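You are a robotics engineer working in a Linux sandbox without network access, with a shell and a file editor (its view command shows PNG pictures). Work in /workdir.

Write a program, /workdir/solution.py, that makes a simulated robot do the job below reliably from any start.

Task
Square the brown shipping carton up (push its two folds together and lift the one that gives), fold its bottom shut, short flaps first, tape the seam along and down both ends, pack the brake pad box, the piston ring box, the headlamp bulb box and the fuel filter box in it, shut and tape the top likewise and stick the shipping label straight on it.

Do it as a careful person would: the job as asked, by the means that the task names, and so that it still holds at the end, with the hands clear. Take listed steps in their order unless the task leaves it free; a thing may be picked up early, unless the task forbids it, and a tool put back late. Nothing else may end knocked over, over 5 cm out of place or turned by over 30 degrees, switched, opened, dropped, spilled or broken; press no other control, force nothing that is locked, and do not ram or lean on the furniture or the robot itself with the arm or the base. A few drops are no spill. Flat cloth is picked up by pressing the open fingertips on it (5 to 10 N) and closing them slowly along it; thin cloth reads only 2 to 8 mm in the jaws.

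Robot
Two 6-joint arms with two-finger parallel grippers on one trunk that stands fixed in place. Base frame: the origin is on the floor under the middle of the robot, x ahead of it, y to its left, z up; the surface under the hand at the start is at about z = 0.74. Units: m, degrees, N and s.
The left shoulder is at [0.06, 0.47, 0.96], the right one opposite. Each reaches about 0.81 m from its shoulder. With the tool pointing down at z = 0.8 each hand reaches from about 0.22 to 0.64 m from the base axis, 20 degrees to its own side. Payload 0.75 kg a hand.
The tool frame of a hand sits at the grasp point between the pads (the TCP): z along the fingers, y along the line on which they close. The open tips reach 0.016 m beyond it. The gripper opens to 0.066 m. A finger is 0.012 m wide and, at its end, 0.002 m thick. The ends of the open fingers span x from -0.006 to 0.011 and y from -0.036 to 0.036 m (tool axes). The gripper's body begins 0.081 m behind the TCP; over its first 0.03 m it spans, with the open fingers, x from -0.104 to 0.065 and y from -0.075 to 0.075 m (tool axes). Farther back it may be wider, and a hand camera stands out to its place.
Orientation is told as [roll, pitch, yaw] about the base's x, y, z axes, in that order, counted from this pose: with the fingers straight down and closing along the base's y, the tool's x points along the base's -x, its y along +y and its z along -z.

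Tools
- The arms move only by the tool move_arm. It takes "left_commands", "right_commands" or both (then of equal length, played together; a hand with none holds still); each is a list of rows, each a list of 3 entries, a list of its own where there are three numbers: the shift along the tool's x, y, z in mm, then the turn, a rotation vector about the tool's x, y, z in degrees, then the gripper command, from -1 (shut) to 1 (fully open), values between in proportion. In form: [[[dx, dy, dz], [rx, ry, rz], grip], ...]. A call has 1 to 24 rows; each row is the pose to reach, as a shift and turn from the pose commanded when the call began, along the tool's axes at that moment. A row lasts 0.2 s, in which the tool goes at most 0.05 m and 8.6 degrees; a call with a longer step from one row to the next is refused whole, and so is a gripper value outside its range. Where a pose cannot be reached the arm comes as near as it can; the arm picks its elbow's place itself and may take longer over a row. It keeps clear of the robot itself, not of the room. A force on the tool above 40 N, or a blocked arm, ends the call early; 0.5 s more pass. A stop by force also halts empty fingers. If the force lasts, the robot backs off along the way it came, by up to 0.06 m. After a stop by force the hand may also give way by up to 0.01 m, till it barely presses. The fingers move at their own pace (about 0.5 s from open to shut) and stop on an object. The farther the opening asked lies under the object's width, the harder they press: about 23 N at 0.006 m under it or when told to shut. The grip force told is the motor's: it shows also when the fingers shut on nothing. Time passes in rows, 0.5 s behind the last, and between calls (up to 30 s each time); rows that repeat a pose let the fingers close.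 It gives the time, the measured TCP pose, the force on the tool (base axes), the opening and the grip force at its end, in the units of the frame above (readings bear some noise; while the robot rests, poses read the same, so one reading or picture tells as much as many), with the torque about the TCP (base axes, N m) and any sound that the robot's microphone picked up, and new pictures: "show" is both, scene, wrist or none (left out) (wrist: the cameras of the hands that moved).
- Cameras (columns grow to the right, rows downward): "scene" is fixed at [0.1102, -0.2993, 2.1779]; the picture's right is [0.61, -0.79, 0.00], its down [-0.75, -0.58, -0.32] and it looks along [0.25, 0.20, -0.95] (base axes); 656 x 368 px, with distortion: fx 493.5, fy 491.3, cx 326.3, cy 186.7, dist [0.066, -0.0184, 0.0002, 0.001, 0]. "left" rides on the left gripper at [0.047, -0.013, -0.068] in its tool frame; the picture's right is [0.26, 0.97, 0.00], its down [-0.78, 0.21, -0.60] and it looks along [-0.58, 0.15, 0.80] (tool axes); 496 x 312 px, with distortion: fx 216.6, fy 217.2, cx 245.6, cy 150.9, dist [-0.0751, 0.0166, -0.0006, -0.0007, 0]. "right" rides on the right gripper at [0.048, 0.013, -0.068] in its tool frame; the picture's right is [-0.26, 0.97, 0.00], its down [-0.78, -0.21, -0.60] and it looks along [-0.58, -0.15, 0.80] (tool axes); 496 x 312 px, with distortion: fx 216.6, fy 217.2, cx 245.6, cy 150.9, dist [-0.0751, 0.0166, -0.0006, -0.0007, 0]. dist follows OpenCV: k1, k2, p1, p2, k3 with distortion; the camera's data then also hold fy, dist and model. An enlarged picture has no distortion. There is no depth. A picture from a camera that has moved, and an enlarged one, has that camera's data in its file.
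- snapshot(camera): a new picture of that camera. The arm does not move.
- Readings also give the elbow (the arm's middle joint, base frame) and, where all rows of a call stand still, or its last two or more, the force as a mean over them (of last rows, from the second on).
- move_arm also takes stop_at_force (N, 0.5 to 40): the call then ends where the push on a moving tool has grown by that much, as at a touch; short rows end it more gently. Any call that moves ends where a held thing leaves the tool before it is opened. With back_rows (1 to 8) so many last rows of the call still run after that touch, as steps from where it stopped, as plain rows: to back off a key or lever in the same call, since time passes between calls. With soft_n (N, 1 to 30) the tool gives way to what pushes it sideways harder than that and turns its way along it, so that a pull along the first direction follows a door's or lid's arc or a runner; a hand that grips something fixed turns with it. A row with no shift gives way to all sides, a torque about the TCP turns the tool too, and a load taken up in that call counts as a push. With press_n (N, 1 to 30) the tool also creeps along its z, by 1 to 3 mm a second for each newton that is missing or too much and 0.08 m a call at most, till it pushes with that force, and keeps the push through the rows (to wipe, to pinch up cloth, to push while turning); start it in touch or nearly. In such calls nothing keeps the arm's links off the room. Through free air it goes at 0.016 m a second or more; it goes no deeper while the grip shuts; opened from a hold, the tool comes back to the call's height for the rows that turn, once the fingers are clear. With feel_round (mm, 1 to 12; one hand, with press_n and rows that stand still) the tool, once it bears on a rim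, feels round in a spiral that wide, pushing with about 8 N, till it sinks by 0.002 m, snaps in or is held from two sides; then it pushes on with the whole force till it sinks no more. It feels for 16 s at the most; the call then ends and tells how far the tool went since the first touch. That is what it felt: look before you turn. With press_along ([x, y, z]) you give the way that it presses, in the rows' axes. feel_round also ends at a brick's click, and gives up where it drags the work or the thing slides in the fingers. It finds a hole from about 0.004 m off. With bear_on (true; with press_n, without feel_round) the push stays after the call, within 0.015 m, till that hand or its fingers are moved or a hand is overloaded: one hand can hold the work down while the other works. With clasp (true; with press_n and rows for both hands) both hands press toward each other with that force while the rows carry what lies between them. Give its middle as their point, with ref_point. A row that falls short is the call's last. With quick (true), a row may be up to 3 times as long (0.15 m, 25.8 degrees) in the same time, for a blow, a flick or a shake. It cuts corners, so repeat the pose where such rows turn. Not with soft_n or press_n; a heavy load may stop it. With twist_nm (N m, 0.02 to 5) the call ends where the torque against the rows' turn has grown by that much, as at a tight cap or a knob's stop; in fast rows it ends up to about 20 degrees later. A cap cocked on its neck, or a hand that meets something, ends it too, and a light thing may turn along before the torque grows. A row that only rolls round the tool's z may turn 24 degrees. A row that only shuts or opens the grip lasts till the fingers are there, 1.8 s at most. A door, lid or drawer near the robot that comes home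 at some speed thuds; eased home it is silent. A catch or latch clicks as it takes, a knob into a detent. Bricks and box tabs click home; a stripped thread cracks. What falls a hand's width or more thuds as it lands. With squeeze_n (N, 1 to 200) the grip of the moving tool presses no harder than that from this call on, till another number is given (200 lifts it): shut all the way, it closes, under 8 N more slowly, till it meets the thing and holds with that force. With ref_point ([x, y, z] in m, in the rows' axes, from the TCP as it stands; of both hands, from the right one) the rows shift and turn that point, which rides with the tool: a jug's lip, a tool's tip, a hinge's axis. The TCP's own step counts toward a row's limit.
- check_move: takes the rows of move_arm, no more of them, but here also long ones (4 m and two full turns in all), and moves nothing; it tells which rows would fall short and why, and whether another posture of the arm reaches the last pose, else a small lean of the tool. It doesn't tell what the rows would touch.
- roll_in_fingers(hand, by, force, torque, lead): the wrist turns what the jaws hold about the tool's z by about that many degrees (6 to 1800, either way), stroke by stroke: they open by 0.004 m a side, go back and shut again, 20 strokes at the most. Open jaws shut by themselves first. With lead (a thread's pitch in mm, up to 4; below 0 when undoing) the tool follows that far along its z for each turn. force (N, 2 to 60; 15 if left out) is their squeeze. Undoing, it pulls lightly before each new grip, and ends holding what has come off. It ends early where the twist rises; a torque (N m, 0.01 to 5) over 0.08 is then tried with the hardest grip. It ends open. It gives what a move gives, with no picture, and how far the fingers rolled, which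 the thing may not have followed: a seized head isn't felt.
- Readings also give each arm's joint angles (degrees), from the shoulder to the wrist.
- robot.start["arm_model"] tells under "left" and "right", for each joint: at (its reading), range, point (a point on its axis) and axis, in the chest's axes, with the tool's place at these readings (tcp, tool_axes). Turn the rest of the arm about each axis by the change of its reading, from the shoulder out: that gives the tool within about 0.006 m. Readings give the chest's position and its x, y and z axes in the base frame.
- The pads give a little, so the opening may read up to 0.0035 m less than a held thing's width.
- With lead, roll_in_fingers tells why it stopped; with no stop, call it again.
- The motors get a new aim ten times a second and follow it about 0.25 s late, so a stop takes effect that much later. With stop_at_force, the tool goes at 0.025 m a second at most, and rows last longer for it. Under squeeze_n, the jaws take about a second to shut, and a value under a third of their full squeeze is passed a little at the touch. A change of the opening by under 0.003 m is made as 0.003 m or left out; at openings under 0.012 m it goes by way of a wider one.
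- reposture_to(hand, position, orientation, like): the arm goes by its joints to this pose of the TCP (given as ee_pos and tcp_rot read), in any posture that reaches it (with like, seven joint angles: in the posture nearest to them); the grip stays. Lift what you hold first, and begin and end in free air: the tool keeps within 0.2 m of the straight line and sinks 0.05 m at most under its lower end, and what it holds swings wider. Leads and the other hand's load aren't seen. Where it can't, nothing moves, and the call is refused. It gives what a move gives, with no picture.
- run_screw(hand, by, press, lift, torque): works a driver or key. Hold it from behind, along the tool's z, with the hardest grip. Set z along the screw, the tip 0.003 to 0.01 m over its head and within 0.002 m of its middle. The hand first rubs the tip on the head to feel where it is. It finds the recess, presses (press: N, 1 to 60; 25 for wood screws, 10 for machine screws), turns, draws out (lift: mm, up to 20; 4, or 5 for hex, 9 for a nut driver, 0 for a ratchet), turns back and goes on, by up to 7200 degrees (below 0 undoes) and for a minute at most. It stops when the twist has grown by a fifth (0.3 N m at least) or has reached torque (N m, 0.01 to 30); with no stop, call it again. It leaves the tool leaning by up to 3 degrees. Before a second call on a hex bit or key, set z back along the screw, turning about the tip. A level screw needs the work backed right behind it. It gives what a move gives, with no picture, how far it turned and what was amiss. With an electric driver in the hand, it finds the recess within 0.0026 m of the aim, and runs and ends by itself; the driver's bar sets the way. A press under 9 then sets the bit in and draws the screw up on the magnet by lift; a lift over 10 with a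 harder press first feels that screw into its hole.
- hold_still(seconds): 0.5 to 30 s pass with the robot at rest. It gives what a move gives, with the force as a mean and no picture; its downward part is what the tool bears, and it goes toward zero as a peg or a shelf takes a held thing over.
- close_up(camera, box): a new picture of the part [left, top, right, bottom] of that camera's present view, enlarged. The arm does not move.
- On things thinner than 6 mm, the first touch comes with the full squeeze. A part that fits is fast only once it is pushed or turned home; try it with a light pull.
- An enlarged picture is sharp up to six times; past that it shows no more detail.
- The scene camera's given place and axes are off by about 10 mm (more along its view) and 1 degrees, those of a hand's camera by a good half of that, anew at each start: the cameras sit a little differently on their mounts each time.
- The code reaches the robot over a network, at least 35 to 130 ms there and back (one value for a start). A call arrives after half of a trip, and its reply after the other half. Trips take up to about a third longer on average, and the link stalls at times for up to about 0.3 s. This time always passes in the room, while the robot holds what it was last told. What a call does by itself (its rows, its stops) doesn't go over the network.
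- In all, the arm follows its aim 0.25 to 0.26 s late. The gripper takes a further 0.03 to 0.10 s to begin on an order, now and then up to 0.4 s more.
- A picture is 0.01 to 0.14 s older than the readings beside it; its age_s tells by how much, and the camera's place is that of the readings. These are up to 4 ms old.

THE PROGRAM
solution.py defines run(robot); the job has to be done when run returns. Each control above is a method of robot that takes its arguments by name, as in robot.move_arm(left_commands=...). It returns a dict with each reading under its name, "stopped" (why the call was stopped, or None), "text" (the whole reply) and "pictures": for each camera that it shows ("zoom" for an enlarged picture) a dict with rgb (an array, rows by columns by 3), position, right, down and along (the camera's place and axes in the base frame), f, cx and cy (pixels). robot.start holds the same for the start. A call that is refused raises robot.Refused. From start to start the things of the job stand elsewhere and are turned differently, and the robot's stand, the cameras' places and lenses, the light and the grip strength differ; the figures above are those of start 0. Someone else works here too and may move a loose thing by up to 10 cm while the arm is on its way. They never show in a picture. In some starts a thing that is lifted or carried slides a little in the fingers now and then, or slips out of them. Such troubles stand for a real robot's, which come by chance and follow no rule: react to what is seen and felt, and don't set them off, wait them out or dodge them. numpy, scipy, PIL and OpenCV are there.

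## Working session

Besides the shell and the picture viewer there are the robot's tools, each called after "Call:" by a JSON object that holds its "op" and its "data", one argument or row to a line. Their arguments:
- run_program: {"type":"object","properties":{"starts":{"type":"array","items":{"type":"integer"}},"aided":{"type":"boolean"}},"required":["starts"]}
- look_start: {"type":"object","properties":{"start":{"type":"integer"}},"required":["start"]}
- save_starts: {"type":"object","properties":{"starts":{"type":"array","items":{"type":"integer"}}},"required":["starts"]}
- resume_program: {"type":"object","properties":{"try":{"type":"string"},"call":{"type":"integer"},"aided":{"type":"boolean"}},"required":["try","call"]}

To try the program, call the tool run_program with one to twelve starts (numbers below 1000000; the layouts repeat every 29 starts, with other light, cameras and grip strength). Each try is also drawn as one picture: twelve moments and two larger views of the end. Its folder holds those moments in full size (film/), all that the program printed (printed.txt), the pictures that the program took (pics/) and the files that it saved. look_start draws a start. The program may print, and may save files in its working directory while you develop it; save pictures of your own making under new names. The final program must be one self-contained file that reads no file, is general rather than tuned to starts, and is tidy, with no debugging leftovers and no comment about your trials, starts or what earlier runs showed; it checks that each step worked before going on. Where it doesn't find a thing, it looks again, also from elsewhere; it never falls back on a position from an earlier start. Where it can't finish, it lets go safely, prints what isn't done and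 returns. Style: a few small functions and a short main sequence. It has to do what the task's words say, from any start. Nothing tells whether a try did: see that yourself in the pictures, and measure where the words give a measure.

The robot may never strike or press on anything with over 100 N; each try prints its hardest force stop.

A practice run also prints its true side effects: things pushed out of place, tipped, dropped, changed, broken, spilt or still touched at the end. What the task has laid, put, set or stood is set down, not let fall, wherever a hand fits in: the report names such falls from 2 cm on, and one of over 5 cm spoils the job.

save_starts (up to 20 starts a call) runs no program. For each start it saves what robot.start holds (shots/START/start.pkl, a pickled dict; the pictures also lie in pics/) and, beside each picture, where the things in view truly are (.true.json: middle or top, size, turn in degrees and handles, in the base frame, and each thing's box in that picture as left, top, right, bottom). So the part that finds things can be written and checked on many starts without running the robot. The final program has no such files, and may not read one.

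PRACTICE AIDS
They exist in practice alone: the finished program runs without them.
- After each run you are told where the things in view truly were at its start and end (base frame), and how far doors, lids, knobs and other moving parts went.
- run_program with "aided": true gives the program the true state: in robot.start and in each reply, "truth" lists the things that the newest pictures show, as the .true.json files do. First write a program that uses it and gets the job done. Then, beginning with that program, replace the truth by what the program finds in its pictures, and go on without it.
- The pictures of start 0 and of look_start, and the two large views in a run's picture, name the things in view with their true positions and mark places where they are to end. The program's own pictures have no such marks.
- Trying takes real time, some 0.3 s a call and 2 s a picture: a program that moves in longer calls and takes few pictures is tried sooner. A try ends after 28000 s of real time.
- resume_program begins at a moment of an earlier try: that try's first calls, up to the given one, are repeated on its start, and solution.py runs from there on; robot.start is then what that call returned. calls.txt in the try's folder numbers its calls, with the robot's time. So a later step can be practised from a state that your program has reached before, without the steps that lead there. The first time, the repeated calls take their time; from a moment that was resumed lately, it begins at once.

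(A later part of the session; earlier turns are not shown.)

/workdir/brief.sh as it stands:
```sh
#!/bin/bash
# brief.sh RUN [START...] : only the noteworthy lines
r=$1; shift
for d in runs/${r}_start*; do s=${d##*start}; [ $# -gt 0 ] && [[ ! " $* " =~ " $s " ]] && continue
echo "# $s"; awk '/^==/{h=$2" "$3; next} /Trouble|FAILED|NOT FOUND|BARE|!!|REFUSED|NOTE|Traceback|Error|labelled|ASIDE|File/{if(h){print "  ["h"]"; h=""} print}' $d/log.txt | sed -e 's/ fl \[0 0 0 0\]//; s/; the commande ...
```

Call:
{"op": "run_program", "data": {
  "starts": [127,132,56,80,86],
  "aided": true
}}

```text
start 127: the program ran to its end; ended at 278 s after 133 calls; force stops 0; side effects: none; picture: runs/157_start127/film.png
truly, at the start (base frame, m): brake pad box middle [0.664, -0.362, 0.764], turned -178.0 degrees; brown shipping carton inside top [0.387, 0.086, 0.828], turned -85.0 degrees; piston ring box middle [0.653, -0.263, 0.76], turned -171.0 degrees; headlamp bulb box middle [0.515, -0.378, 0.769], turned -173.0 degrees; fuel filter box middle [0.504, -0.279, 0.768], turned -176.0 degrees; shipping label middle [0.505, 0.572, 0.824], turned -90.0 degrees; brown shipping carton left bottom flap middle [0.339, 0.117, 0.749], turned to 0.0 degrees (shut 90.0, open 0.0); brown shipping carton front bottom flap middle [0.338, 0.081, 0.742], turned to 0.0 degrees (shut 90.0, open 0.0); brown shipping carton left wall middle [0.428, 0.125, 0.749], turned to 2.0 degrees (shut 90.0, open 0.0); orange work t-shirt middle [0.482, -0.693, 0.788], its own corners (two of the hem, then the upper outer ends) [[0.481, -0.565, 0.754], [0.507, -0.701, 0.746], [0.36, -0.59, 0.745], [0.547, -0.614, 0.745]], the middle of its top edge [0.453, -0.822, 0.749],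 13% lying open; brown shipping carton left top flap middle [0.518, 0.133, 0.749], turned to 0.0 degrees (shut 90.0, open 0.0); laundry basket middle [0.465, -0.695, 0.782], turned -90.0 degrees; brown shipping carton front top flap middle [0.525, 0.099, 0.742], turned to 0.0 degrees (shut 90.0, open 0.0); brown shipping carton back bottom flap middle [0.354, -0.088, 0.752], turned to 0.0 degrees (shut 90.0, open 0.0); brown shipping carton back wall middle [0.447, -0.079, 0.752], turned to 178.0 degrees (shut 90.0, open 0.0); brown shipping carton back top flap middle [0.541, -0.071, 0.752], turned to 0.0 degrees (shut 90.0, open 0.0)
truly, at the end (base frame, m): brown shipping carton middle [0.444, 0.015, 0.742], turned -88.0 degrees; brake pad box middle [0.664, -0.362, 0.764], turned -178.0 degrees; brown shipping carton inside top [0.399, 0.013, 0.828], turned -88.0 degrees; piston ring box middle [0.653, -0.263, 0.76], turned -171.0 degrees; headlamp bulb box middle [0.515, -0.378, 0.769], turned -173.0 degrees; fuel filter box middle [0.504, -0.279, 0.768], turned -176.0 degrees; shipping label middle [0.505, 0.572, 0.824], turned -90.0 degrees; brown shipping carton left wall middle [0.439, 0.137, 0.829], turned to 90.4 degrees (shut 90.0, open 0.0); brown shipping carton left bottom flap middle [0.349, 0.133, 0.829], turned to 1.1 degrees (shut 90.0, open 0.0); brown shipping carton back bottom flap middle [0.35, 0.012, 0.915], turned to 0.0 degrees (shut 90.0, open 0.0); brown shipping carton left top flap middle [0.529, 0.14, 0.829], turned to 0.0 degrees (shut 90.0, open 0.0); brown shipping carton right bottom flap middle [0.358, -0.11, 0.829], turned to 0.0 degrees (shut 90.0, open 0.0); red tape gun middle [0.444, 0.425, 0.778], turned 0.0 degrees; brown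 shipping carton back wall middle [0.444, 0.016, 0.915], turned to 89.6 degrees (shut 90.0, open 0.0); brown shipping carton right wall middle [0.448, -0.107, 0.829], turned to 90.4 degrees (shut 90.0, open 0.0); brown shipping carton back top flap middle [0.537, 0.019, 0.915], turned to 0.0 degrees (shut 90.0, open 0.0)
truly, parts that move: brown shipping carton left bottom flap turns from 90 (shut) to 0 (open) degrees: 0 at the start, 0 to 4.5 on the way, 1.1 at the end; brown shipping carton front bottom flap turns from 90 (shut) to 0 (open) degrees: 0 at the start, 0 to 0.7 on the way, 0.7 at the end; brown shipping carton left wall turns from 90 (shut) to 0 (open) degrees: 2 at the start, 2 to 135 on the way, 90.4 at the end; brown shipping carton left top flap turns from 90 (shut) to 0 (open) degrees: 0 at the start, 0 to 0 on the way, 0 at the end; brown shipping carton front top flap turns from 90 (shut) to 0 (open) degrees: 0 at the start, 0 to 0.3 on the way, 0.3 at the end; brown shipping carton back bottom flap turns from 90 (shut) to 0 (open) degrees: 0 at the start, 0 to 0 on the way, 0 at the end; brown shipping carton back wall turns from 90 (shut) to 0 (open) degrees: 178 at the start, 45 to 178 on the way, 89.6 at the end; brown shipping carton back top flap turns from 90 (shut) to 0 (open) degrees: 0 at the start, 0 to 0 on the way, 0 at the end

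start 132: the program ran to its end; ended at 343 s after 196 calls; force stops 0; side effects: none; picture: runs/157_start132/film.png
truly, at the start (base frame, m): brake pad box middle [0.452, -0.417, 0.764], turned 99.0 degrees; brown shipping carton inside top [0.327, 0.12, 0.828], turned -79.0 degrees; piston ring box middle [0.549, -0.394, 0.76], turned 106.0 degrees; headlamp bulb box middle [0.417, -0.271, 0.769], turned 104.0 degrees; fuel filter box middle [0.515, -0.248, 0.768], turned 101.0 degrees; shipping label middle [0.514, 0.558, 0.824], turned -86.0 degrees; brown shipping carton left wall middle [0.364, 0.163, 0.749], turned to 2.0 degrees (shut 90.0, open 0.0); brown shipping carton left bottom flap middle [0.276, 0.146, 0.749], turned to 0.0 degrees (shut 90.0, open 0.0); brown shipping carton front bottom flap middle [0.279, 0.11, 0.742], turned to 0.0 degrees (shut 90.0, open 0.0); brown shipping carton left top flap middle [0.453, 0.179, 0.749], turned to 0.0 degrees (shut 90.0, open 0.0); brown shipping carton front top flap middle [0.463, 0.146, 0.742], turned to 0.0 degrees (shut 90.0, open 0.0); brown shipping carton back bottom flap middle [0.311, -0.056, 0.752], turned to 0.0 degrees (shut 90.0, open 0.0); brown shipping carton back wall middle [0.403, -0.039, 0.752], turned to 178.0 degrees (shut 90.0, open 0.0); spares board middle [0.481, -0.322, 0.75], turned 13.0 degrees; brown shipping carton back top flap middle [0.495, -0.021, 0.752], turned to 0.0 degrees (shut 90.0, open 0.0); red tape gun middle [0.462, 0.407, 0.778], turned 4.0 degrees
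truly, at the end (base frame, m): brown shipping carton middle [0.428, -0.024, 0.742], turned -83.0 degrees; brake pad box middle [0.452, -0.417, 0.764], turned 99.0 degrees; brown shipping carton inside top [0.383, -0.029, 0.828], turned -83.0 degrees; piston ring box middle [0.549, -0.394, 0.76], turned 106.0 degrees; headlamp bulb box middle [0.417, -0.271, 0.769], turned 104.0 degrees; fuel filter box middle [0.515, -0.248, 0.768], turned 101.0 degrees; shipping label middle [0.514, 0.558, 0.824], turned -86.0 degrees; brown shipping carton back bottom flap middle [0.334, -0.03, 0.915], turned to 0.4 degrees (shut 90.0, open 0.0); brown shipping carton left wall middle [0.412, 0.1, 0.829], turned to 91.7 degrees (shut 90.0, open 0.0); brown shipping carton left bottom flap middle [0.323, 0.089, 0.829], turned to 0.1 degrees (shut 90.0, open 0.0); brown shipping carton right bottom flap middle [0.353, -0.153, 0.829], turned to 0.0 degrees (shut 90.0, open 0.0); red tape gun middle [0.462, 0.407, 0.778], turned 4.0 degrees; brown shipping carton left top flap middle [0.502, 0.111, 0.829], turned to -0.0 degrees (shut 90.0, open 0.0); brown shipping carton back wall middle [0.427, -0.019, 0.915], turned to 88.3 degrees (shut 90.0, open 0.0); brown shipping carton right wall middle [0.442, -0.142, 0.829], turned to 91.7 degrees (shut 90.0, open 0.0); tape board middle [0.459, 0.472, 0.75], turned -86.0 degrees
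truly, parts that move: brown shipping carton left wall turns from 90 (shut) to 0 (open) degrees: 2 at the start, 2 to 135 on the way, 91.7 at the end; brown shipping carton left bottom flap turns from 90 (shut) to 0 (open) degrees: 0 at the start, 0 to 0.1 on the way, 0.1 at the end; brown shipping carton front bottom flap turns from 90 (shut) to 0 (open) degrees: 0 at the start, 0 to 0.1 on the way, 0.1 at the end; brown shipping carton left top flap turns from 90 (shut) to 0 (open) degrees: 0 at the start, 0 to 0 on the way, -0 at the end; brown shipping carton front top flap turns from 90 (shut) to 0 (open) degrees: 0 at the start, 0 to 0.4 on the way, 0.3 at the end; brown shipping carton back bottom flap turns from 90 (shut) to 0 (open) degrees: 0 at the start, 0 to 0.4 on the way, 0.4 at the end; brown shipping carton back wall turns from 90 (shut) to 0 (open) degrees: 178 at the start, 45 to 178 on the way, 88.3 at the end; brown shipping carton back top flap turns from 90 (shut) to 0 (open) degrees: 0 at the start, 0 to 0.2 on the way, 0.2 at the end

start 56: the program ran to its end; ended at 302 s after 159 calls; force stops 0; side effects: none; picture: runs/157_start56/film.png
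truly, at the start (base frame, m): brake pad box middle [0.511, -0.202, 0.764], turned -38.0 degrees; brown shipping carton inside top [0.438, 0.194, 0.828], turned -90.0 degrees; piston ring box middle [0.455, -0.285, 0.76], turned -31.0 degrees; headlamp bulb box middle [0.635, -0.287, 0.769], turned -33.0 degrees; fuel filter box middle [0.578, -0.37, 0.768], turned -36.0 degrees; shipping label middle [0.605, 0.572, 0.824], turned -90.0 degrees; brown shipping carton left bottom flap middle [0.392, 0.23, 0.749], turned to 0.0 degrees (shut 90.0, open 0.0); brown shipping carton front bottom flap middle [0.388, 0.195, 0.742], turned to 0.0 degrees (shut 90.0, open 0.0); brown shipping carton left wall middle [0.482, 0.229, 0.749], turned to 2.0 degrees (shut 90.0, open 0.0); brown shipping carton back bottom flap middle [0.387, 0.025, 0.752], turned to 0.0 degrees (shut 90.0, open 0.0); brown shipping carton back wall middle [0.481, 0.024, 0.752], turned to 178.0 degrees (shut 90.0, open 0.0); brown shipping carton left top flap middle [0.572, 0.229, 0.749], turned to 0.0 degrees (shut 90.0, open 0.0); brown shipping carton front top flap middle [0.576, 0.194, 0.742], turned to 0.0 degrees (shut 90.0, open 0.0); red tape gun middle [0.543, 0.426, 0.778], turned 0.0 degrees; spares board middle [0.553, -0.292, 0.75], turned -124.0 degrees; brown shipping carton back top flap middle [0.575, 0.024, 0.752], turned to 0.0 degrees (shut 90.0, open 0.0)
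truly, at the end (base frame, m): brown shipping carton middle [0.454, 0.038, 0.742], turned -89.0 degrees; brake pad box middle [0.511, -0.202, 0.764], turned -38.0 degrees; piston ring box middle [0.455, -0.285, 0.76], turned -31.0 degrees; headlamp bulb box middle [0.635, -0.287, 0.769], turned -33.0 degrees; fuel filter box middle [0.578, -0.37, 0.768], turned -36.0 degrees; shipping label middle [0.605, 0.572, 0.824], turned -90.0 degrees; brown shipping carton left wall middle [0.451, 0.159, 0.829], turned to 89.6 degrees (shut 90.0, open 0.0); brown shipping carton back bottom flap middle [0.36, 0.035, 0.915], turned to 0.1 degrees (shut 90.0, open 0.0); brown shipping carton left bottom flap middle [0.361, 0.156, 0.829], turned to 1.1 degrees (shut 90.0, open 0.0); brown shipping carton left top flap middle [0.541, 0.161, 0.829], turned to 0.0 degrees (shut 90.0, open 0.0); brown shipping carton right bottom flap middle [0.367, -0.087, 0.828], turned to -0.0 degrees (shut 90.0, open 0.0); red tape gun middle [0.543, 0.426, 0.778], turned 0.0 degrees; brown shipping carton back wall middle [0.454, 0.037, 0.915], turned to 90.4 degrees (shut 90.0, open 0.0); brown shipping carton right wall middle [0.457, -0.084, 0.829], turned to 89.6 degrees (shut 90.0, open 0.0); tape board middle [0.545, 0.49, 0.75], turned -90.0 degrees; brown shipping carton back top flap middle [0.548, 0.039, 0.915], turned to 0.2 degrees (shut 90.0, open 0.0)
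truly, parts that move: brown shipping carton left bottom flap turns from 90 (shut) to 0 (open) degrees: 0 at the start, 0 to 4 on the way, 1.1 at the end; brown shipping carton front bottom flap turns from 90 (shut) to 0 (open) degrees: 0 at the start, 0 to 0.1 on the way, 0.1 at the end; brown shipping carton left wall turns from 90 (shut) to 0 (open) degrees: 2 at the start, 2 to 135 on the way, 89.6 at the end; brown shipping carton back bottom flap turns from 90 (shut) to 0 (open) degrees: 0 at the start, 0 to 0.1 on the way, 0.1 at the end; brown shipping carton back wall turns from 90 (shut) to 0 (open) degrees: 178 at the start, 45 to 178 on the way, 90.4 at the end; brown shipping carton left top flap turns from 90 (shut) to 0 (open) degrees: 0 at the start, 0 to 0 on the way, 0 at the end; brown shipping carton front top flap turns from 90 (shut) to 0 (open) degrees: 0 at the start, 0 to 0.4 on the way, 0.4 at the end; brown shipping carton back top flap turns from 90 (shut) to 0 (open) degrees: 0 at the start, 0 to 0.2 on the way, 0.2 at the end

start 80: the program ran to its end; ended at 250 s after 125 calls; force stops 0; side effects: none; picture: runs/157_start80/film.png
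truly, at the start (base frame, m): brake pad box middle [0.324, -0.377, 0.764], turned 86.0 degrees; brown shipping carton inside top [0.361, 0.194, 0.828], turned -95.0 degrees; piston ring box middle [0.424, -0.377, 0.76], turned 93.0 degrees; headlamp bulb box middle [0.324, -0.227, 0.769], turned 91.0 degrees; fuel filter box middle [0.424, -0.227, 0.768], turned 88.0 degrees; shipping label middle [0.518, 0.573, 0.824], turned -91.0 degrees; brown shipping carton left bottom flap middle [0.319, 0.233, 0.749], turned to 0.0 degrees (shut 90.0, open 0.0); brown shipping carton left wall middle [0.408, 0.225, 0.749], turned to 2.0 degrees (shut 90.0, open 0.0); brown shipping carton front bottom flap middle [0.312, 0.198, 0.742], turned to 0.0 degrees (shut 90.0, open 0.0); brown shipping carton left top flap middle [0.498, 0.217, 0.749], turned to 0.0 degrees (shut 90.0, open 0.0); brown shipping carton front top flap middle [0.499, 0.181, 0.742], turned to 0.0 degrees (shut 90.0, open 0.0); brown shipping carton back bottom flap middle [0.296, 0.029, 0.752], turned to 0.0 degrees (shut 90.0, open 0.0); brown shipping carton back wall middle [0.39, 0.02, 0.752], turned to 178.0 degrees (shut 90.0, open 0.0); red tape gun middle [0.455, 0.427, 0.778], turned -1.0 degrees; brown shipping carton back top flap middle [0.483, 0.012, 0.752], turned to 0.0 degrees (shut 90.0, open 0.0); tape board middle [0.457, 0.492, 0.75], turned -91.0 degrees
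truly, at the end (base frame, m): brown shipping carton middle [0.396, 0.044, 0.742], turned -97.0 degrees; brake pad box middle [0.324, -0.377, 0.764], turned 86.0 degrees; brown shipping carton inside top [0.352, 0.05, 0.828], turned -97.0 degrees; piston ring box middle [0.424, -0.377, 0.76], turned 93.0 degrees; headlamp bulb box middle [0.324, -0.227, 0.769], turned 91.0 degrees; fuel filter box middle [0.424, -0.227, 0.768], turned 88.0 degrees; shipping label middle [0.518, 0.573, 0.824], turned -91.0 degrees; brown shipping carton left wall middle [0.411, 0.164, 0.829], turned to 88.9 degrees (shut 90.0, open 0.0); brown shipping carton left bottom flap middle [0.322, 0.174, 0.829], turned to 1.2 degrees (shut 90.0, open 0.0); brown shipping carton back bottom flap middle [0.302, 0.053, 0.915], turned to 0.0 degrees (shut 90.0, open 0.0); red tape gun middle [0.455, 0.427, 0.778], turned -1.0 degrees; brown shipping carton left top flap middle [0.5, 0.152, 0.829], turned to 0.0 degrees (shut 90.0, open 0.0); brown shipping carton right bottom flap middle [0.291, -0.067, 0.828], turned to 0.0 degrees (shut 90.0, open 0.0); brown shipping carton back wall middle [0.395, 0.041, 0.915], turned to 91.1 degrees (shut 90.0, open 0.0); tape board middle [0.457, 0.492, 0.75], turned -91.0 degrees; brown shipping carton right wall middle [0.38, -0.078, 0.829], turned to 88.9 degrees (shut 90.0, open 0.0)
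truly, parts that move: brown shipping carton left bottom flap turns from 90 (shut) to 0 (open) degrees: 0 at the start, 0 to 2.2 on the way, 1.2 at the end; brown shipping carton left wall turns from 90 (shut) to 0 (open) degrees: 2 at the start, 2 to 135 on the way, 88.9 at the end; brown shipping carton front bottom flap turns from 90 (shut) to 0 (open) degrees: 0 at the start, 0 to 0.2 on the way, 0.2 at the end; brown shipping carton left top flap turns from 90 (shut) to 0 (open) degrees: 0 at the start, 0 to 0 on the way, 0 at the end; brown shipping carton front top flap turns from 90 (shut) to 0 (open) degrees: 0 at the start, 0 to 0.2 on the way, 0.2 at the end; brown shipping carton back bottom flap turns from 90 (shut) to 0 (open) degrees: 0 at the start, 0 to 0 on the way, 0 at the end; brown shipping carton back wall turns from 90 (shut) to 0 (open) degrees: 178 at the start, 45 to 178 on the way, 91.1 at the end; brown shipping carton back top flap turns from 90 (shut) to 0 (open) degrees: 0 at the start, 0 to 0 on the way, 0 at the end

start 86: the program ran to its end; ended at 283 s after 134 calls; force stops 0; side effects: none; picture: runs/157_start86/film.png
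truly, at the start (base frame, m): brake pad box middle [0.443, -0.271, 0.764], turned 13.0 degrees; brown shipping carton inside top [0.452, 0.163, 0.828], turned -98.0 degrees; piston ring box middle [0.472, -0.367, 0.76], turned 20.0 degrees; headlamp bulb box middle [0.587, -0.227, 0.769], turned 18.0 degrees; fuel filter box middle [0.616, -0.323, 0.768], turned 15.0 degrees; shipping label middle [0.605, 0.556, 0.824], turned -95.0 degrees; brown shipping carton left bottom flap middle [0.412, 0.205, 0.749], turned to 0.0 degrees (shut 90.0, open 0.0); brown shipping carton front bottom flap middle [0.403, 0.171, 0.742], turned to 0.0 degrees (shut 90.0, open 0.0); brown shipping carton left wall middle [0.501, 0.192, 0.749], turned to 2.0 degrees (shut 90.0, open 0.0); brown shipping carton back bottom flap middle [0.378, 0.003, 0.752], turned to 0.0 degrees (shut 90.0, open 0.0); brown shipping carton back wall middle [0.471, -0.011, 0.752], turned to 178.0 degrees (shut 90.0, open 0.0); brown shipping carton left top flap middle [0.59, 0.178, 0.749], turned to 0.0 degrees (shut 90.0, open 0.0); brown shipping carton front top flap middle [0.589, 0.143, 0.742], turned to 0.0 degrees (shut 90.0, open 0.0); red tape gun middle [0.532, 0.415, 0.778], turned -5.0 degrees; brown shipping carton back top flap middle [0.564, -0.025, 0.752], turned to 0.0 degrees (shut 90.0, open 0.0); spares board middle [0.539, -0.294, 0.75], turned -73.0 degrees
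truly, at the end (base frame, m): brown shipping carton middle [0.445, -0.032, 0.742], turned -94.0 degrees; brake pad box middle [0.443, -0.271, 0.764], turned 13.0 degrees; piston ring box middle [0.472, -0.367, 0.76], turned 20.0 degrees; headlamp bulb box middle [0.587, -0.227, 0.769], turned 18.0 degrees; fuel filter box middle [0.616, -0.323, 0.768], turned 15.0 degrees; shipping label middle [0.605, 0.556, 0.824], turned -95.0 degrees; brown shipping carton back bottom flap middle [0.351, -0.022, 0.915], turned to 0.0 degrees (shut 90.0, open 0.0); brown shipping carton left wall middle [0.454, 0.091, 0.829], turned to 90.9 degrees (shut 90.0, open 0.0); brown shipping carton left bottom flap middle [0.364, 0.097, 0.829], turned to 1.0 degrees (shut 90.0, open 0.0); brown shipping carton right bottom flap middle [0.346, -0.145, 0.829], turned to 0.0 degrees (shut 90.0, open 0.0); brown shipping carton left top flap middle [0.544, 0.084, 0.829], turned to 0.0 degrees (shut 90.0, open 0.0); red tape gun middle [0.532, 0.415, 0.778], turned -5.0 degrees; brown shipping carton back wall middle [0.445, -0.029, 0.915], turned to 89.1 degrees (shut 90.0, open 0.0); brown shipping carton right wall middle [0.436, -0.152, 0.829], turned to 90.9 degrees (shut 90.0, open 0.0); tape board middle [0.539, 0.48, 0.75], turned -95.0 degrees; brown shipping carton back top flap middle [0.539, -0.036, 0.915], turned to 0.0 degrees (shut 90.0, open 0.0)
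truly, parts that move: brown shipping carton left bottom flap turns from 90 (shut) to 0 (open) degrees: 0 at the start, 0 to 1 on the way, 1 at the end; brown shipping carton front bottom flap turns from 90 (shut) to 0 (open) degrees: 0 at the start, 0 to 0.2 on the way, 0.2 at the end; brown shipping carton left wall turns from 90 (shut) to 0 (open) degrees: 2 at the start, 2 to 135 on the way, 90.9 at the end; brown shipping carton back bottom flap turns from 90 (shut) to 0 (open) degrees: 0 at the start, 0 to 0 on the way, 0 at the end; brown shipping carton back wall turns from 90 (shut) to 0 (open) degrees: 178 at the start, 45 to 178 on the way, 89.1 at the end; brown shipping carton left top flap turns from 90 (shut) to 0 (open) degrees: 0 at the start, 0 to 0 on the way, 0 at the end; brown shipping carton front top flap turns from 90 (shut) to 0 (open) degrees: 0 at the start, 0 to 0.1 on the way, 0.1 at the end; brown shipping carton back top flap turns from 90 (shut) to 0 (open) degrees: 0 at the start, 0 to 0 on the way, 0 at the end
```

```bash
cd /workdir && ./brief.sh 157 | cut -c1-220 | head -60; wc -l src/*.py; cat bf.sh
```

```text
# 127
# 132
 [1 square_up]
T: square the carton up: the folds did not give
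T: square the carton up: the folds did not give
# 56
 [1 square_up]
T: square the carton up: the folds did not give
 152 (0.452,0.020) az 91 sh 98 lying fl [6 0 -1 0] m 29 !! TRUE (0.454,0.037) az 91 sh 90 lying fl [0 1 0 0]
# 80
 [1 square_up]
 118 (0.393,0.029) az 83 sh 100 lying fl [7 1 0 0] m 41 !! TRUE (0.395,0.043) az 83 sh 89 lying fl [0 1 0 0]
# 86
   440 src/core.py
   225 src/dev.py
   937 src/job.py
   350 src/see.py
    74 src/things.py
  2026 total
#!/bin/bash
# final build
cd /workdir && cat src/core.py src/things.py src/see.py src/job.py > solution.py && python3 -c "exec(open('solution.py').read())" && wc -l solution.py
```

```bash
cd /workdir && cat src/core.py
```

```text
"""Squares up a shipping carton, tapes its bottom, packs it, tapes its top and labels it.

Lengths are in metres, angles in degrees and poses are 4 x 4 matrices in the base frame.
A hand's pose is that of the point between its fingertips.
"""
import re
from contextlib import suppress
from dataclasses import dataclass, replace
from functools import cached_property
from itertools import cycle, groupby, product

import cv2
import numpy as np
from numpy.linalg import inv, norm
from scipy.ndimage import map_coordinates
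from scipy.optimize import least_squares
from scipy.spatial import KDTree
from scipy.spatial.transform import Rotation

X, Y, Z = np.eye(3)
LEFT, RIGHT = 'left', 'right'
SIDE = {LEFT: 1, RIGHT: -1}
SHUT, OPEN = -1.0, 1.0
TABLE = 0.74
DOWN = np.diag([-1.0, 1.0, -1.0])


class Trouble(Exception):
    """A step did not go as it should."""


# ---------------------------------------------------------------- geometry

def vec(*values):
    return np.array(values, float)


def unit(v):
    return v / norm(v)


def heading(az):
    return np.transpose([np.cos(np.radians(az)), np.sin(np.radians(az)), 0 * az])


def azimuth(v):
    return np.degrees(np.arctan2(v[1], v[0]))


def wrapped(angle, period=360):
    return (angle + period / 2) % period - period / 2


def turn(axis, angle):
    return cv2.Rodrigues(unit(axis) * np.radians(angle))[0]


def turn_vector(rotation):
    return Rotation.from_matrix(rotation).as_rotvec(degrees=True)


def lean(az, tilt, roll=0):
    """Fingers `tilt` off straight down toward `az`; with no roll they close level, camera below."""
    return turn(Z, az) @ turn(Y, -tilt) @ DOWN @ turn(Z, roll)


def pose(point, rotation=np.eye(3)):
    frame = np.eye(4)
    frame[:3, :3], frame[:3, 3] = rotation, point
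    return frame


def at(frame, points):
    return np.asarray(points, float) @ frame[:3, :3].T + frame[:3, 3]


def shifted(frame, shift):
    return pose(frame[:3, 3] + shift, frame[:3, :3])


def backed(frame, distance):
    return shifted(frame, -distance * frame[:3, 2])


def turned(frame, pivot, axis, angle):
    return pose(pivot, turn(axis, angle)) @ shifted(frame, -pivot)


def nudge(values):
    """A frame from a shift and a rotation vector."""
    return pose(values[:3], cv2.Rodrigues(np.radians(values[3:]))[0])


def blend(a, b, share):
    rotation = cv2.Rodrigues(np.radians(turn_vector(a[:3, :3].T @ b[:3, :3])) * share)[0]
    return pose(a[:3, 3] + share * (b[:3, 3] - a[:3, 3]), a[:3, :3] @ rotation)


def apart(a, b):
    return norm(a[:3, 3] - b[:3, 3]), norm(turn_vector(a[:3, :3].T @ b[:3, :3]))


def sweep(first, last, step=10):
    return np.linspace(first, last, int(abs(last - first) / step) + 2)


def box_distance(points, frame, half):
    beyond = np.abs(at(inv(frame), points)) - half
    return norm(np.maximum(beyond, 0), axis=-1) + np.minimum(beyond.max(-1), 0)


# ---------------------------------------------------------------- the arms

SHOULDER = {hand: vec(0.06, 0.47 * side, 0.96) for hand, side in SIDE.items()}
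UPPER_ARM, FOREARM, HAND, TIP, REACH = vec(0.06, 0, 0.3), 0.3, 0.216, 0.016, 0.59
LOWEST, HIGHEST = vec(-175, -104, 2, -175, -105, -175), vec(175, 70, 178, 175, 126, 175)
STIFFNESS = vec(80, 210, 210, 25, 80, 8)  # N m per radian
SAG, MOST_GIVE = 0.006, 0.062
HAND_BALLS = np.array([(0, y, z, r) for y, z, r in ((0, -0.16, 0.04), (0, -0.216, 0.04))]
                      + [(0, s * y, z, r) for s in (-1, 1) for y, z, r in
                         ((0.03, -0.008, 0.008), (0.03, -0.055, 0.02), (0.055, -0.118, 0.028))]
                      + [(-0.08, 0, -0.115, 0.028), (0.04, 0, -0.115, 0.028)])


def joint_frames(hand, joints):
    """Each joint's axis and a point on it, and the hand's pose."""
    roll = -SIDE[hand] * Z
    point, rotation, axes, points = SHOULDER[hand], np.eye(3), [], []
    links = (0 * Z, UPPER_ARM, FOREARM * Z, 0 * Z, 0 * Z, HAND * Z)
    for angle, axis, link in zip(joints, (roll, Y, Y, roll, Y, roll), links):
        axes.append(rotation @ axis)
        points.append(point)
        rotation = rotation @ turn(axis, angle)
        point = point + rotation @ link
    return np.array(axes), np.array(points), pose(point, rotation)


def arm_balls(hand, joints):
    """Centres and radii of balls that fill the arm."""
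    _, points, frame = joint_frames(hand, joints)
    links = np.vstack([np.linspace(points[k], points[k + 1], 6) for k in (1, 2)])
    return np.vstack([links, at(frame, HAND_BALLS[:, :3])]), np.r_[[0.045] * len(links), HAND_BALLS[:, 3]]


def postures(hand, frame):
    """Both sets of joint angles that give this pose."""
    side, upper = SIDE[hand], norm(UPPER_ARM)
    wrist = frame[:3, 3] - HAND * frame[:3, 2] - SHOULDER[hand]
    span = min(norm(wrist), upper + FOREARM - 1e-6)
    rise = np.arctan2(norm(wrist[:2]), wrist[2]) - np.arccos((upper ** 2 + span ** 2 - FOREARM ** 2) / (2 * upper * span))
    bend = np.arccos((span ** 2 - upper ** 2 - FOREARM ** 2) / (2 * upper * FOREARM))
    crank = np.arctan2(UPPER_ARM[0], UPPER_ARM[2])
    arm = vec(-side * azimuth(wrist), np.degrees(rise - crank), np.degrees(bend + crank))
    rest = (turn(Z, azimuth(wrist)) @ turn(Y, arm[1] + arm[2])).T @ frame[:3, :3]
    first, last = -side * azimuth(rest[:, 2]), -side * azimuth(rest[2] * vec(-1, 1, 1))
    pitch = np.degrees(np.arccos(np.clip(rest[2, 2], -1, 1)))
    return np.r_[arm, first, pitch, last], np.r_[arm, wrapped(first + 180), -pitch, wrapped(last + 180)]


def following(hand, frame, joints):
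    """The posture for this pose that a smooth move from these joint angles ends in."""
    return joints + min((wrapped(other - joints) for other in postures(hand, frame)), key=norm)


def legs(hand, path, joints):
    """For each leg of a path begun in this posture, the postures that it passes."""
    for frame in path:
        start, passed = joint_frames(hand, joints)[2], []
        for share in np.linspace(0, 1, int(apart(start, frame)[1] / 15) + 2)[1:]:
            joints = following(hand, blend(start, frame, share), joints)
            passed.append(joints)
        yield passed


def joint_room(hand, path, joints):
    """How far the joints stay from their limits along a path begun in this posture."""
    passed = np.vstack([*legs(hand, path, joints)])
    return min((passed - LOWEST).min(), (HIGHEST - passed).min())


def stretch(hand, frame):
    return norm(backed(frame, HAND)[:3, 3] - SHOULDER[hand])


def seconds_for(hand, a, b, speed, spin, laden):
    """A nearly straight arm has to bend slowly, or the friction of its elbow reads as a blow."""
    spans = stretch(hand, a), stretch(hand, b)
    bending = np.interp(max(spans) + 0.035 * laden, (0.53, 0.57, 0.59, 0.62), (0.25, 0.06, 0.025, 0.015))
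    return max(*np.divide(apart(a, b), (speed, spin)), np.ptp(spans) / bending)


def within_reach(hand, frame, tool=(0, 0, 0)):
    """The pose, leant toward the shoulder about the fingertips or a tool as far as the arm's length and swing call for."""
    pivot = at(frame, tool)
    axis, best, least = np.cross(SHOULDER[hand] - pivot, pivot - backed(frame, HAND)[:3, 3]), frame, np.inf
    for angle in range(60):
        leant = turned(frame, pivot, axis, angle)
        excess = 1000 * max(stretch(hand, leant) - REACH, 0) + max(postures(hand, leant)[0][1] + 4 - HIGHEST[1], 0)
        if excess >= least:
            break
        best, least = leant, excess
    return best


def raised(joints, angle):
    """The posture lifted at the shoulder, but not so far that the wrist comes over it."""
    wrist = turn(Y, joints[1]) @ (UPPER_ARM + turn(Y, joints[2]) @ Z * FOREARM)
    return joints - vec(0, np.clip(np.degrees(np.arctan2(wrist[0], wrist[2])) - 25, 0, angle), 0, 0, 0, 0)


def between(route):
    """Postures a few degrees apart along a way through these."""
    return route[:1] + [joints for a, b in zip(route, route[1:])
                        for joints in np.linspace(a, b, int(np.ceil(np.abs(b - a).max() / 6)) + 1)[1:]]


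def tip_height(frame):
    """The height of the lower edge of the shut fingertips."""
    return frame[2, 3] - 0.006 * abs(frame[2, 0])


def opened(width):
    """The gripper command for this opening."""
    return min(OPEN, width / 0.033 - 1)


class Arms:
    """Moves the hands along paths of poses and keeps track of what they were told."""

    def __init__(self, robot):
        self.robot, self.reading, self.heard, self.row = robot, robot.start, '', 0
        self.grips = {hand: OPEN for hand in SIDE}
        self.offsets = {hand: np.zeros(6) for hand in SIDE}  # by how much the joints truly lie beyond their readings
        self.aim = {hand: self.read_pose(hand) for hand in SIDE}  # the last command, as the readings would give it
        self.lag = {hand: SAG * Z for hand in SIDE}
        self.tool = {hand: 0 * Z for hand in SIDE}  # the point of each hand that is steered and that pushes
        self.obstacles, self.adrift = {}, set()

    def read_pose(self, hand):
        rotation = Rotation.from_euler('xyz', self.reading[hand + '_tcp_rot'], degrees=True).as_matrix()
        return backed(pose(self.reading[hand + '_ee_pos'], rotation @ DOWN), -TIP)

    def joints(self, hand):
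        return np.delete(self.reading[hand + '_joint angles'], 2) + self.offsets[hand]

    def pose(self, hand):
        return joint_frames(hand, self.joints(hand))[2]

    def aimed_joints(self, hand):
        return following(hand, self.aim[hand], self.joints(hand)) + self.offsets[hand]

    def opening(self, hand):
        return self.reading[hand + '_finger_gap']

    def goal(self, hand):
        return shifted(joint_frames(hand, self.aimed_joints(hand))[2], -self.lag[hand])

    def error(self, hand, goal):
        return at(goal, self.tool[hand]) - at(self.pose(hand), self.tool[hand])

    def holds(self, hand):
        return self.grips[hand] == SHUT and self.opening(hand) > 0.0015

    def call(self, name, aims, **arguments):
        try:
            self.reading = getattr(self.robot, name)(**arguments)
        except self.robot.Refused as refusal:
            raise Trouble(str(refusal)) from None
        self.heard += ' '.join(line for line in self.reading['text'].splitlines() if line.startswith('heard'))
        self.aim.update({hand: self.read_pose(hand) for hand in aims} if self.reading['stopped'] else aims)
        if self.reading['stopped']:
            self.adrift.update(aims)
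            raise Trouble(self.reading['stopped'])

    def anchor(self, hands):
        """Rows are relative, so after a stop or a pose out of reach their origin is set anew."""
        for hand in hands:
            if hand in self.adrift or apart(self.aim[hand], self.read_pose(hand))[0] > 0.04:
                self.reposture(hand, self.aimed_joints(hand))

    def play(self, rows, **options):
        """Sends one pose for each row and hand."""
        for self.row in range(0, len(next(iter(rows.values()))), 24):
            commands, parts = {}, {hand: frames[self.row:self.row + 24] for hand, frames in rows.items()}
            for hand, frames in parts.items():
                steps = [inv(backed(self.aim[hand], TIP)) @ backed(frame, TIP) for frame in frames]
                commands[hand + '_commands'] = [
                    [(1000 * step[:3, 3]).tolist(), turn_vector(step[:3, :3]).tolist(), self.grips[hand]] for step in steps]
            self.call('move_arm', {hand: frames[-1] for hand, frames in parts.items()}, **commands, **options)

    def follow(self, paths, speed, spin, slowness=1, **options):
        """Friction can pass for a blow, and a flap between open fingers for a held thing, so a stopped path is taken up again, slowly."""
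        rows = {hand: [self.aim[hand]] for hand in paths}
        for step in zip(*paths.values()):
            ends = {hand: (rows[hand][-1], frame) for hand, frame in zip(paths, step)}
            seconds = slowness * max(seconds_for(hand, *leg, speed, spin, self.tool[hand].any()) for hand, leg in ends.items())
            count = max(1, int(np.ceil(seconds / 0.2)))
            for hand, leg in ends.items():
                rows[hand] += [blend(*leg, (row + 1) / count) for row in range(count)]
        try:
            self.play({hand: frames[1:] for hand, frames in rows.items()}, **options)
        except Trouble as trouble:
            stop = re.search(r'row (\d+).*(force|held thing)', str(trouble))
            if options or not stop or (slowness > 1 if stop[2] == 'force' else SHUT in map(self.grips.get, paths)):
                raise
            self.follow({hand: frames[self.row + int(stop[1]):] for hand, frames in rows.items()}, speed, spin, 3)

    def move(self, paths, speed=0.15, spin=35, **options):
        """Follows a pose or a list of poses for each hand named; two lists go in step."""
        aims = {}
        for hand, path in paths.items():
            path = [within_reach(hand, shifted(frame, self.lag[hand]), self.tool[hand]) for frame in np.reshape(path, (-1, 4, 4))]
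            aims[hand] = [joint_frames(hand, passed[-1] - self.offsets[hand])[2] for passed in legs(hand, path, self.joints(hand))]
        self.follow(aims, speed, spin, **options)

    def relax(self, hands=SIDE):
        self.lag.update({hand: SAG * Z for hand in hands})

    def shift(self, shifts, speed=0.15):
        """Moves from where the hands are, whatever they were pressing toward."""
        self.relax(shifts)
        self.move({hand: [self.pose(hand), shifted(self.pose(hand), shift)] for hand, shift in shifts.items()}, speed)

    def reach(self, paths, speed=0.12, tolerance=0.002):
        """Moves through free air and then makes up for the sag and friction of the joints."""
        self.move(paths, speed)
        goals = {hand: self.goal(hand) for hand in paths}
        self.anchor(paths)
        for _ in range(3):
            errors = {hand: self.error(hand, goal) for hand, goal in goals.items()}
            errors = {hand: error for hand, error in errors.items() if norm(error) > tolerance}
            if not errors:
                break
            for hand, error in errors.items():
                self.lag[hand] = np.clip(self.lag[hand] + 0.8 * error, (-0.015, -0.015, -0.001), (0.015, 0.015, 0.025))
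            self.move({hand: goals[hand] for hand in errors})

    def approach(self, paths):
        """Goes the last way to a thing slowly, and stops if it is met too soon."""
        self.move(paths, 0.04, stop_at_force=20)

    def track(self, frames, pushes=None, firm=True):
        """Moves on under load and makes up in the next move for what the hands fell short by, except into something firm."""
        pushes = pushes or {hand: 0 * Z for hand in frames}
        self.move({hand: self.pushing(hand, frame, pushes[hand]) for hand, frame in frames.items()}, 0.08, 25)
        for hand, frame in frames.items():
            error, way = self.error(hand, frame), firm * pushes[hand] / (norm(pushes[hand]) + 1e-9)
            self.lag[hand] = np.clip(self.lag[hand] + 0.6 * (error - error @ way * way), -0.035, 0.035)

    def touch(self, frames):
        """Sets fingertips down on what lies at these poses and gives the heights at which they came to rest."""
        for hand in frames:
            self.lag[hand][2] = SAG
        self.move({hand: self.pushing(hand, frame, -7 * Z) for hand, frame in frames.items()}, 0.03)
        return {hand: tip_height(self.pose(hand)) for hand in frames}

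    def wait(self, seconds):
        self.play({hand: [self.aim[hand]] * round(seconds / 0.2) for hand in SIDE})

    def set_down(self, hands):
        """Lowers what these hands hold until it bears on something, and lets go."""
        if hands:
            with suppress(Trouble):
                self.move({hand: pose((*self.pose(hand)[:2, 3], TABLE + 0.015), self.pose(hand)[:3, :3]) for hand in hands},
                          0.04, stop_at_force=14)
            with suppress(Trouble):
                self.grip({hand: opened(self.opening(hand) + 0.016) for hand in hands})

    def draw_back(self, hand):
        self.relax([hand])
        frame = self.pose(hand)
        rise = np.clip(TABLE + 0.33 - frame[2, 3], 0, 0.12)
        eased = shifted(frame, 0.05 * rise * Z)
        with suppress(Trouble):
            self.move({hand: [eased, backed(eased, rise / 2), shifted(backed(eased, rise / 2), rise * Z)]}, 0.08)

    def withdraw(self, hands=SIDE):
        """Frees the hands from whatever they were at."""
        self.set_down([hand for hand in hands if self.holds(hand)])
        for hand in hands:
            self.tool[hand] = 0 * Z
            self.draw_back(hand)

    def pushing(self, hand, frame, force):
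        """The pose to aim for so that the soft joints push with this force at `frame`."""
        frame = within_reach(hand, frame, self.tool[hand])
        axes, points, _ = joint_frames(hand, following(hand, frame, self.joints(hand)))
        levers = np.cross(axes, frame[:3, 3] - points)
        give = np.cross(axes, at(frame, self.tool[hand]) - points) @ force / STIFFNESS
        give *= min(1, MOST_GIVE / (norm(give @ levers) + 1e-9))
        return pose(frame[:3, 3] + give @ levers, cv2.Rodrigues(give @ axes)[0] @ frame[:3, :3])

    def grip(self, grips, rows=3, **options):
        self.grips.update({hand: float(grip) for hand, grip in grips.items()})
        self.play({hand: [self.aim[hand]] * rows for hand in grips}, **options)

    def clearance(self, hand, route):
        """The least room between the arm and its surroundings on a way through these postures."""
        centres, radii = (np.concatenate(part) for part in zip(*(arm_balls(hand, joints) for joints in between(route))))
        other = LEFT if hand == RIGHT else RIGHT
        others, other_radii = arm_balls(other, self.joints(other))
        room = [box_distance(centres, *box) for box in self.obstacles.values()]
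        room.append((norm(centres[:, None] - others, axis=-1) - other_radii).min(1))
        return (np.min(room, axis=0) - radii).min()

    def reposture(self, hand, joints):
        joints = joints - self.offsets[hand]
        frame = joint_frames(hand, joints)[2]
        angles = Rotation.from_matrix(frame[:3, :3] @ DOWN).as_euler('xyz', degrees=True)
        self.call('reposture_to', {hand: frame}, hand=hand, position=backed(frame, TIP)[:3, 3].tolist(),
                  orientation=angles.tolist(), like=np.insert(joints, 2, 0).tolist())
        self.adrift.discard(hand)

    def swing(self, hand, goal):
        """Goes by the joints to a posture, lifting the arm over what lies between."""
        start = self.joints(hand)
        if np.allclose(start, goal):
            return
        enough = min(0.04, self.clearance(hand, [start]), self.clearance(hand, [goal])) - 0.004
        best, room = None, -np.inf
        for up, down in sorted(product((0, 12, 25, 40, 60), repeat=2), key=sum):
            route = [start, raised(start, up), raised(goal, down), goal]
            if room < enough and (found := self.clearance(hand, route)) > room:
                best, room = route, found
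        self.relax([hand])
        # Rows cannot steer the wrist where it is straight, so that part is left to the joints.
        for straight, part in groupby(between(best)[1:], key=lambda joints: abs(joints[4]) < 15):
            part = list(part)
            if straight:
                for joints in part[::-6][::-1]:
                    self.reposture(hand, joints)
            else:
                self.move({hand: [joint_frames(hand, joints)[2] for joints in part]}, 0.24, 42)
        self.anchor([hand])

    def travel(self, hand, *path):
        """Goes to the start of a path, in the posture from which all of it can be followed."""
        path = [within_reach(hand, frame) for frame in path]
        self.swing(hand, max(postures(hand, path[0]), key=lambda joints: min(joint_room(hand, path, joints), 12)
                             - 0.01 * norm(joints - self.joints(hand))))
```

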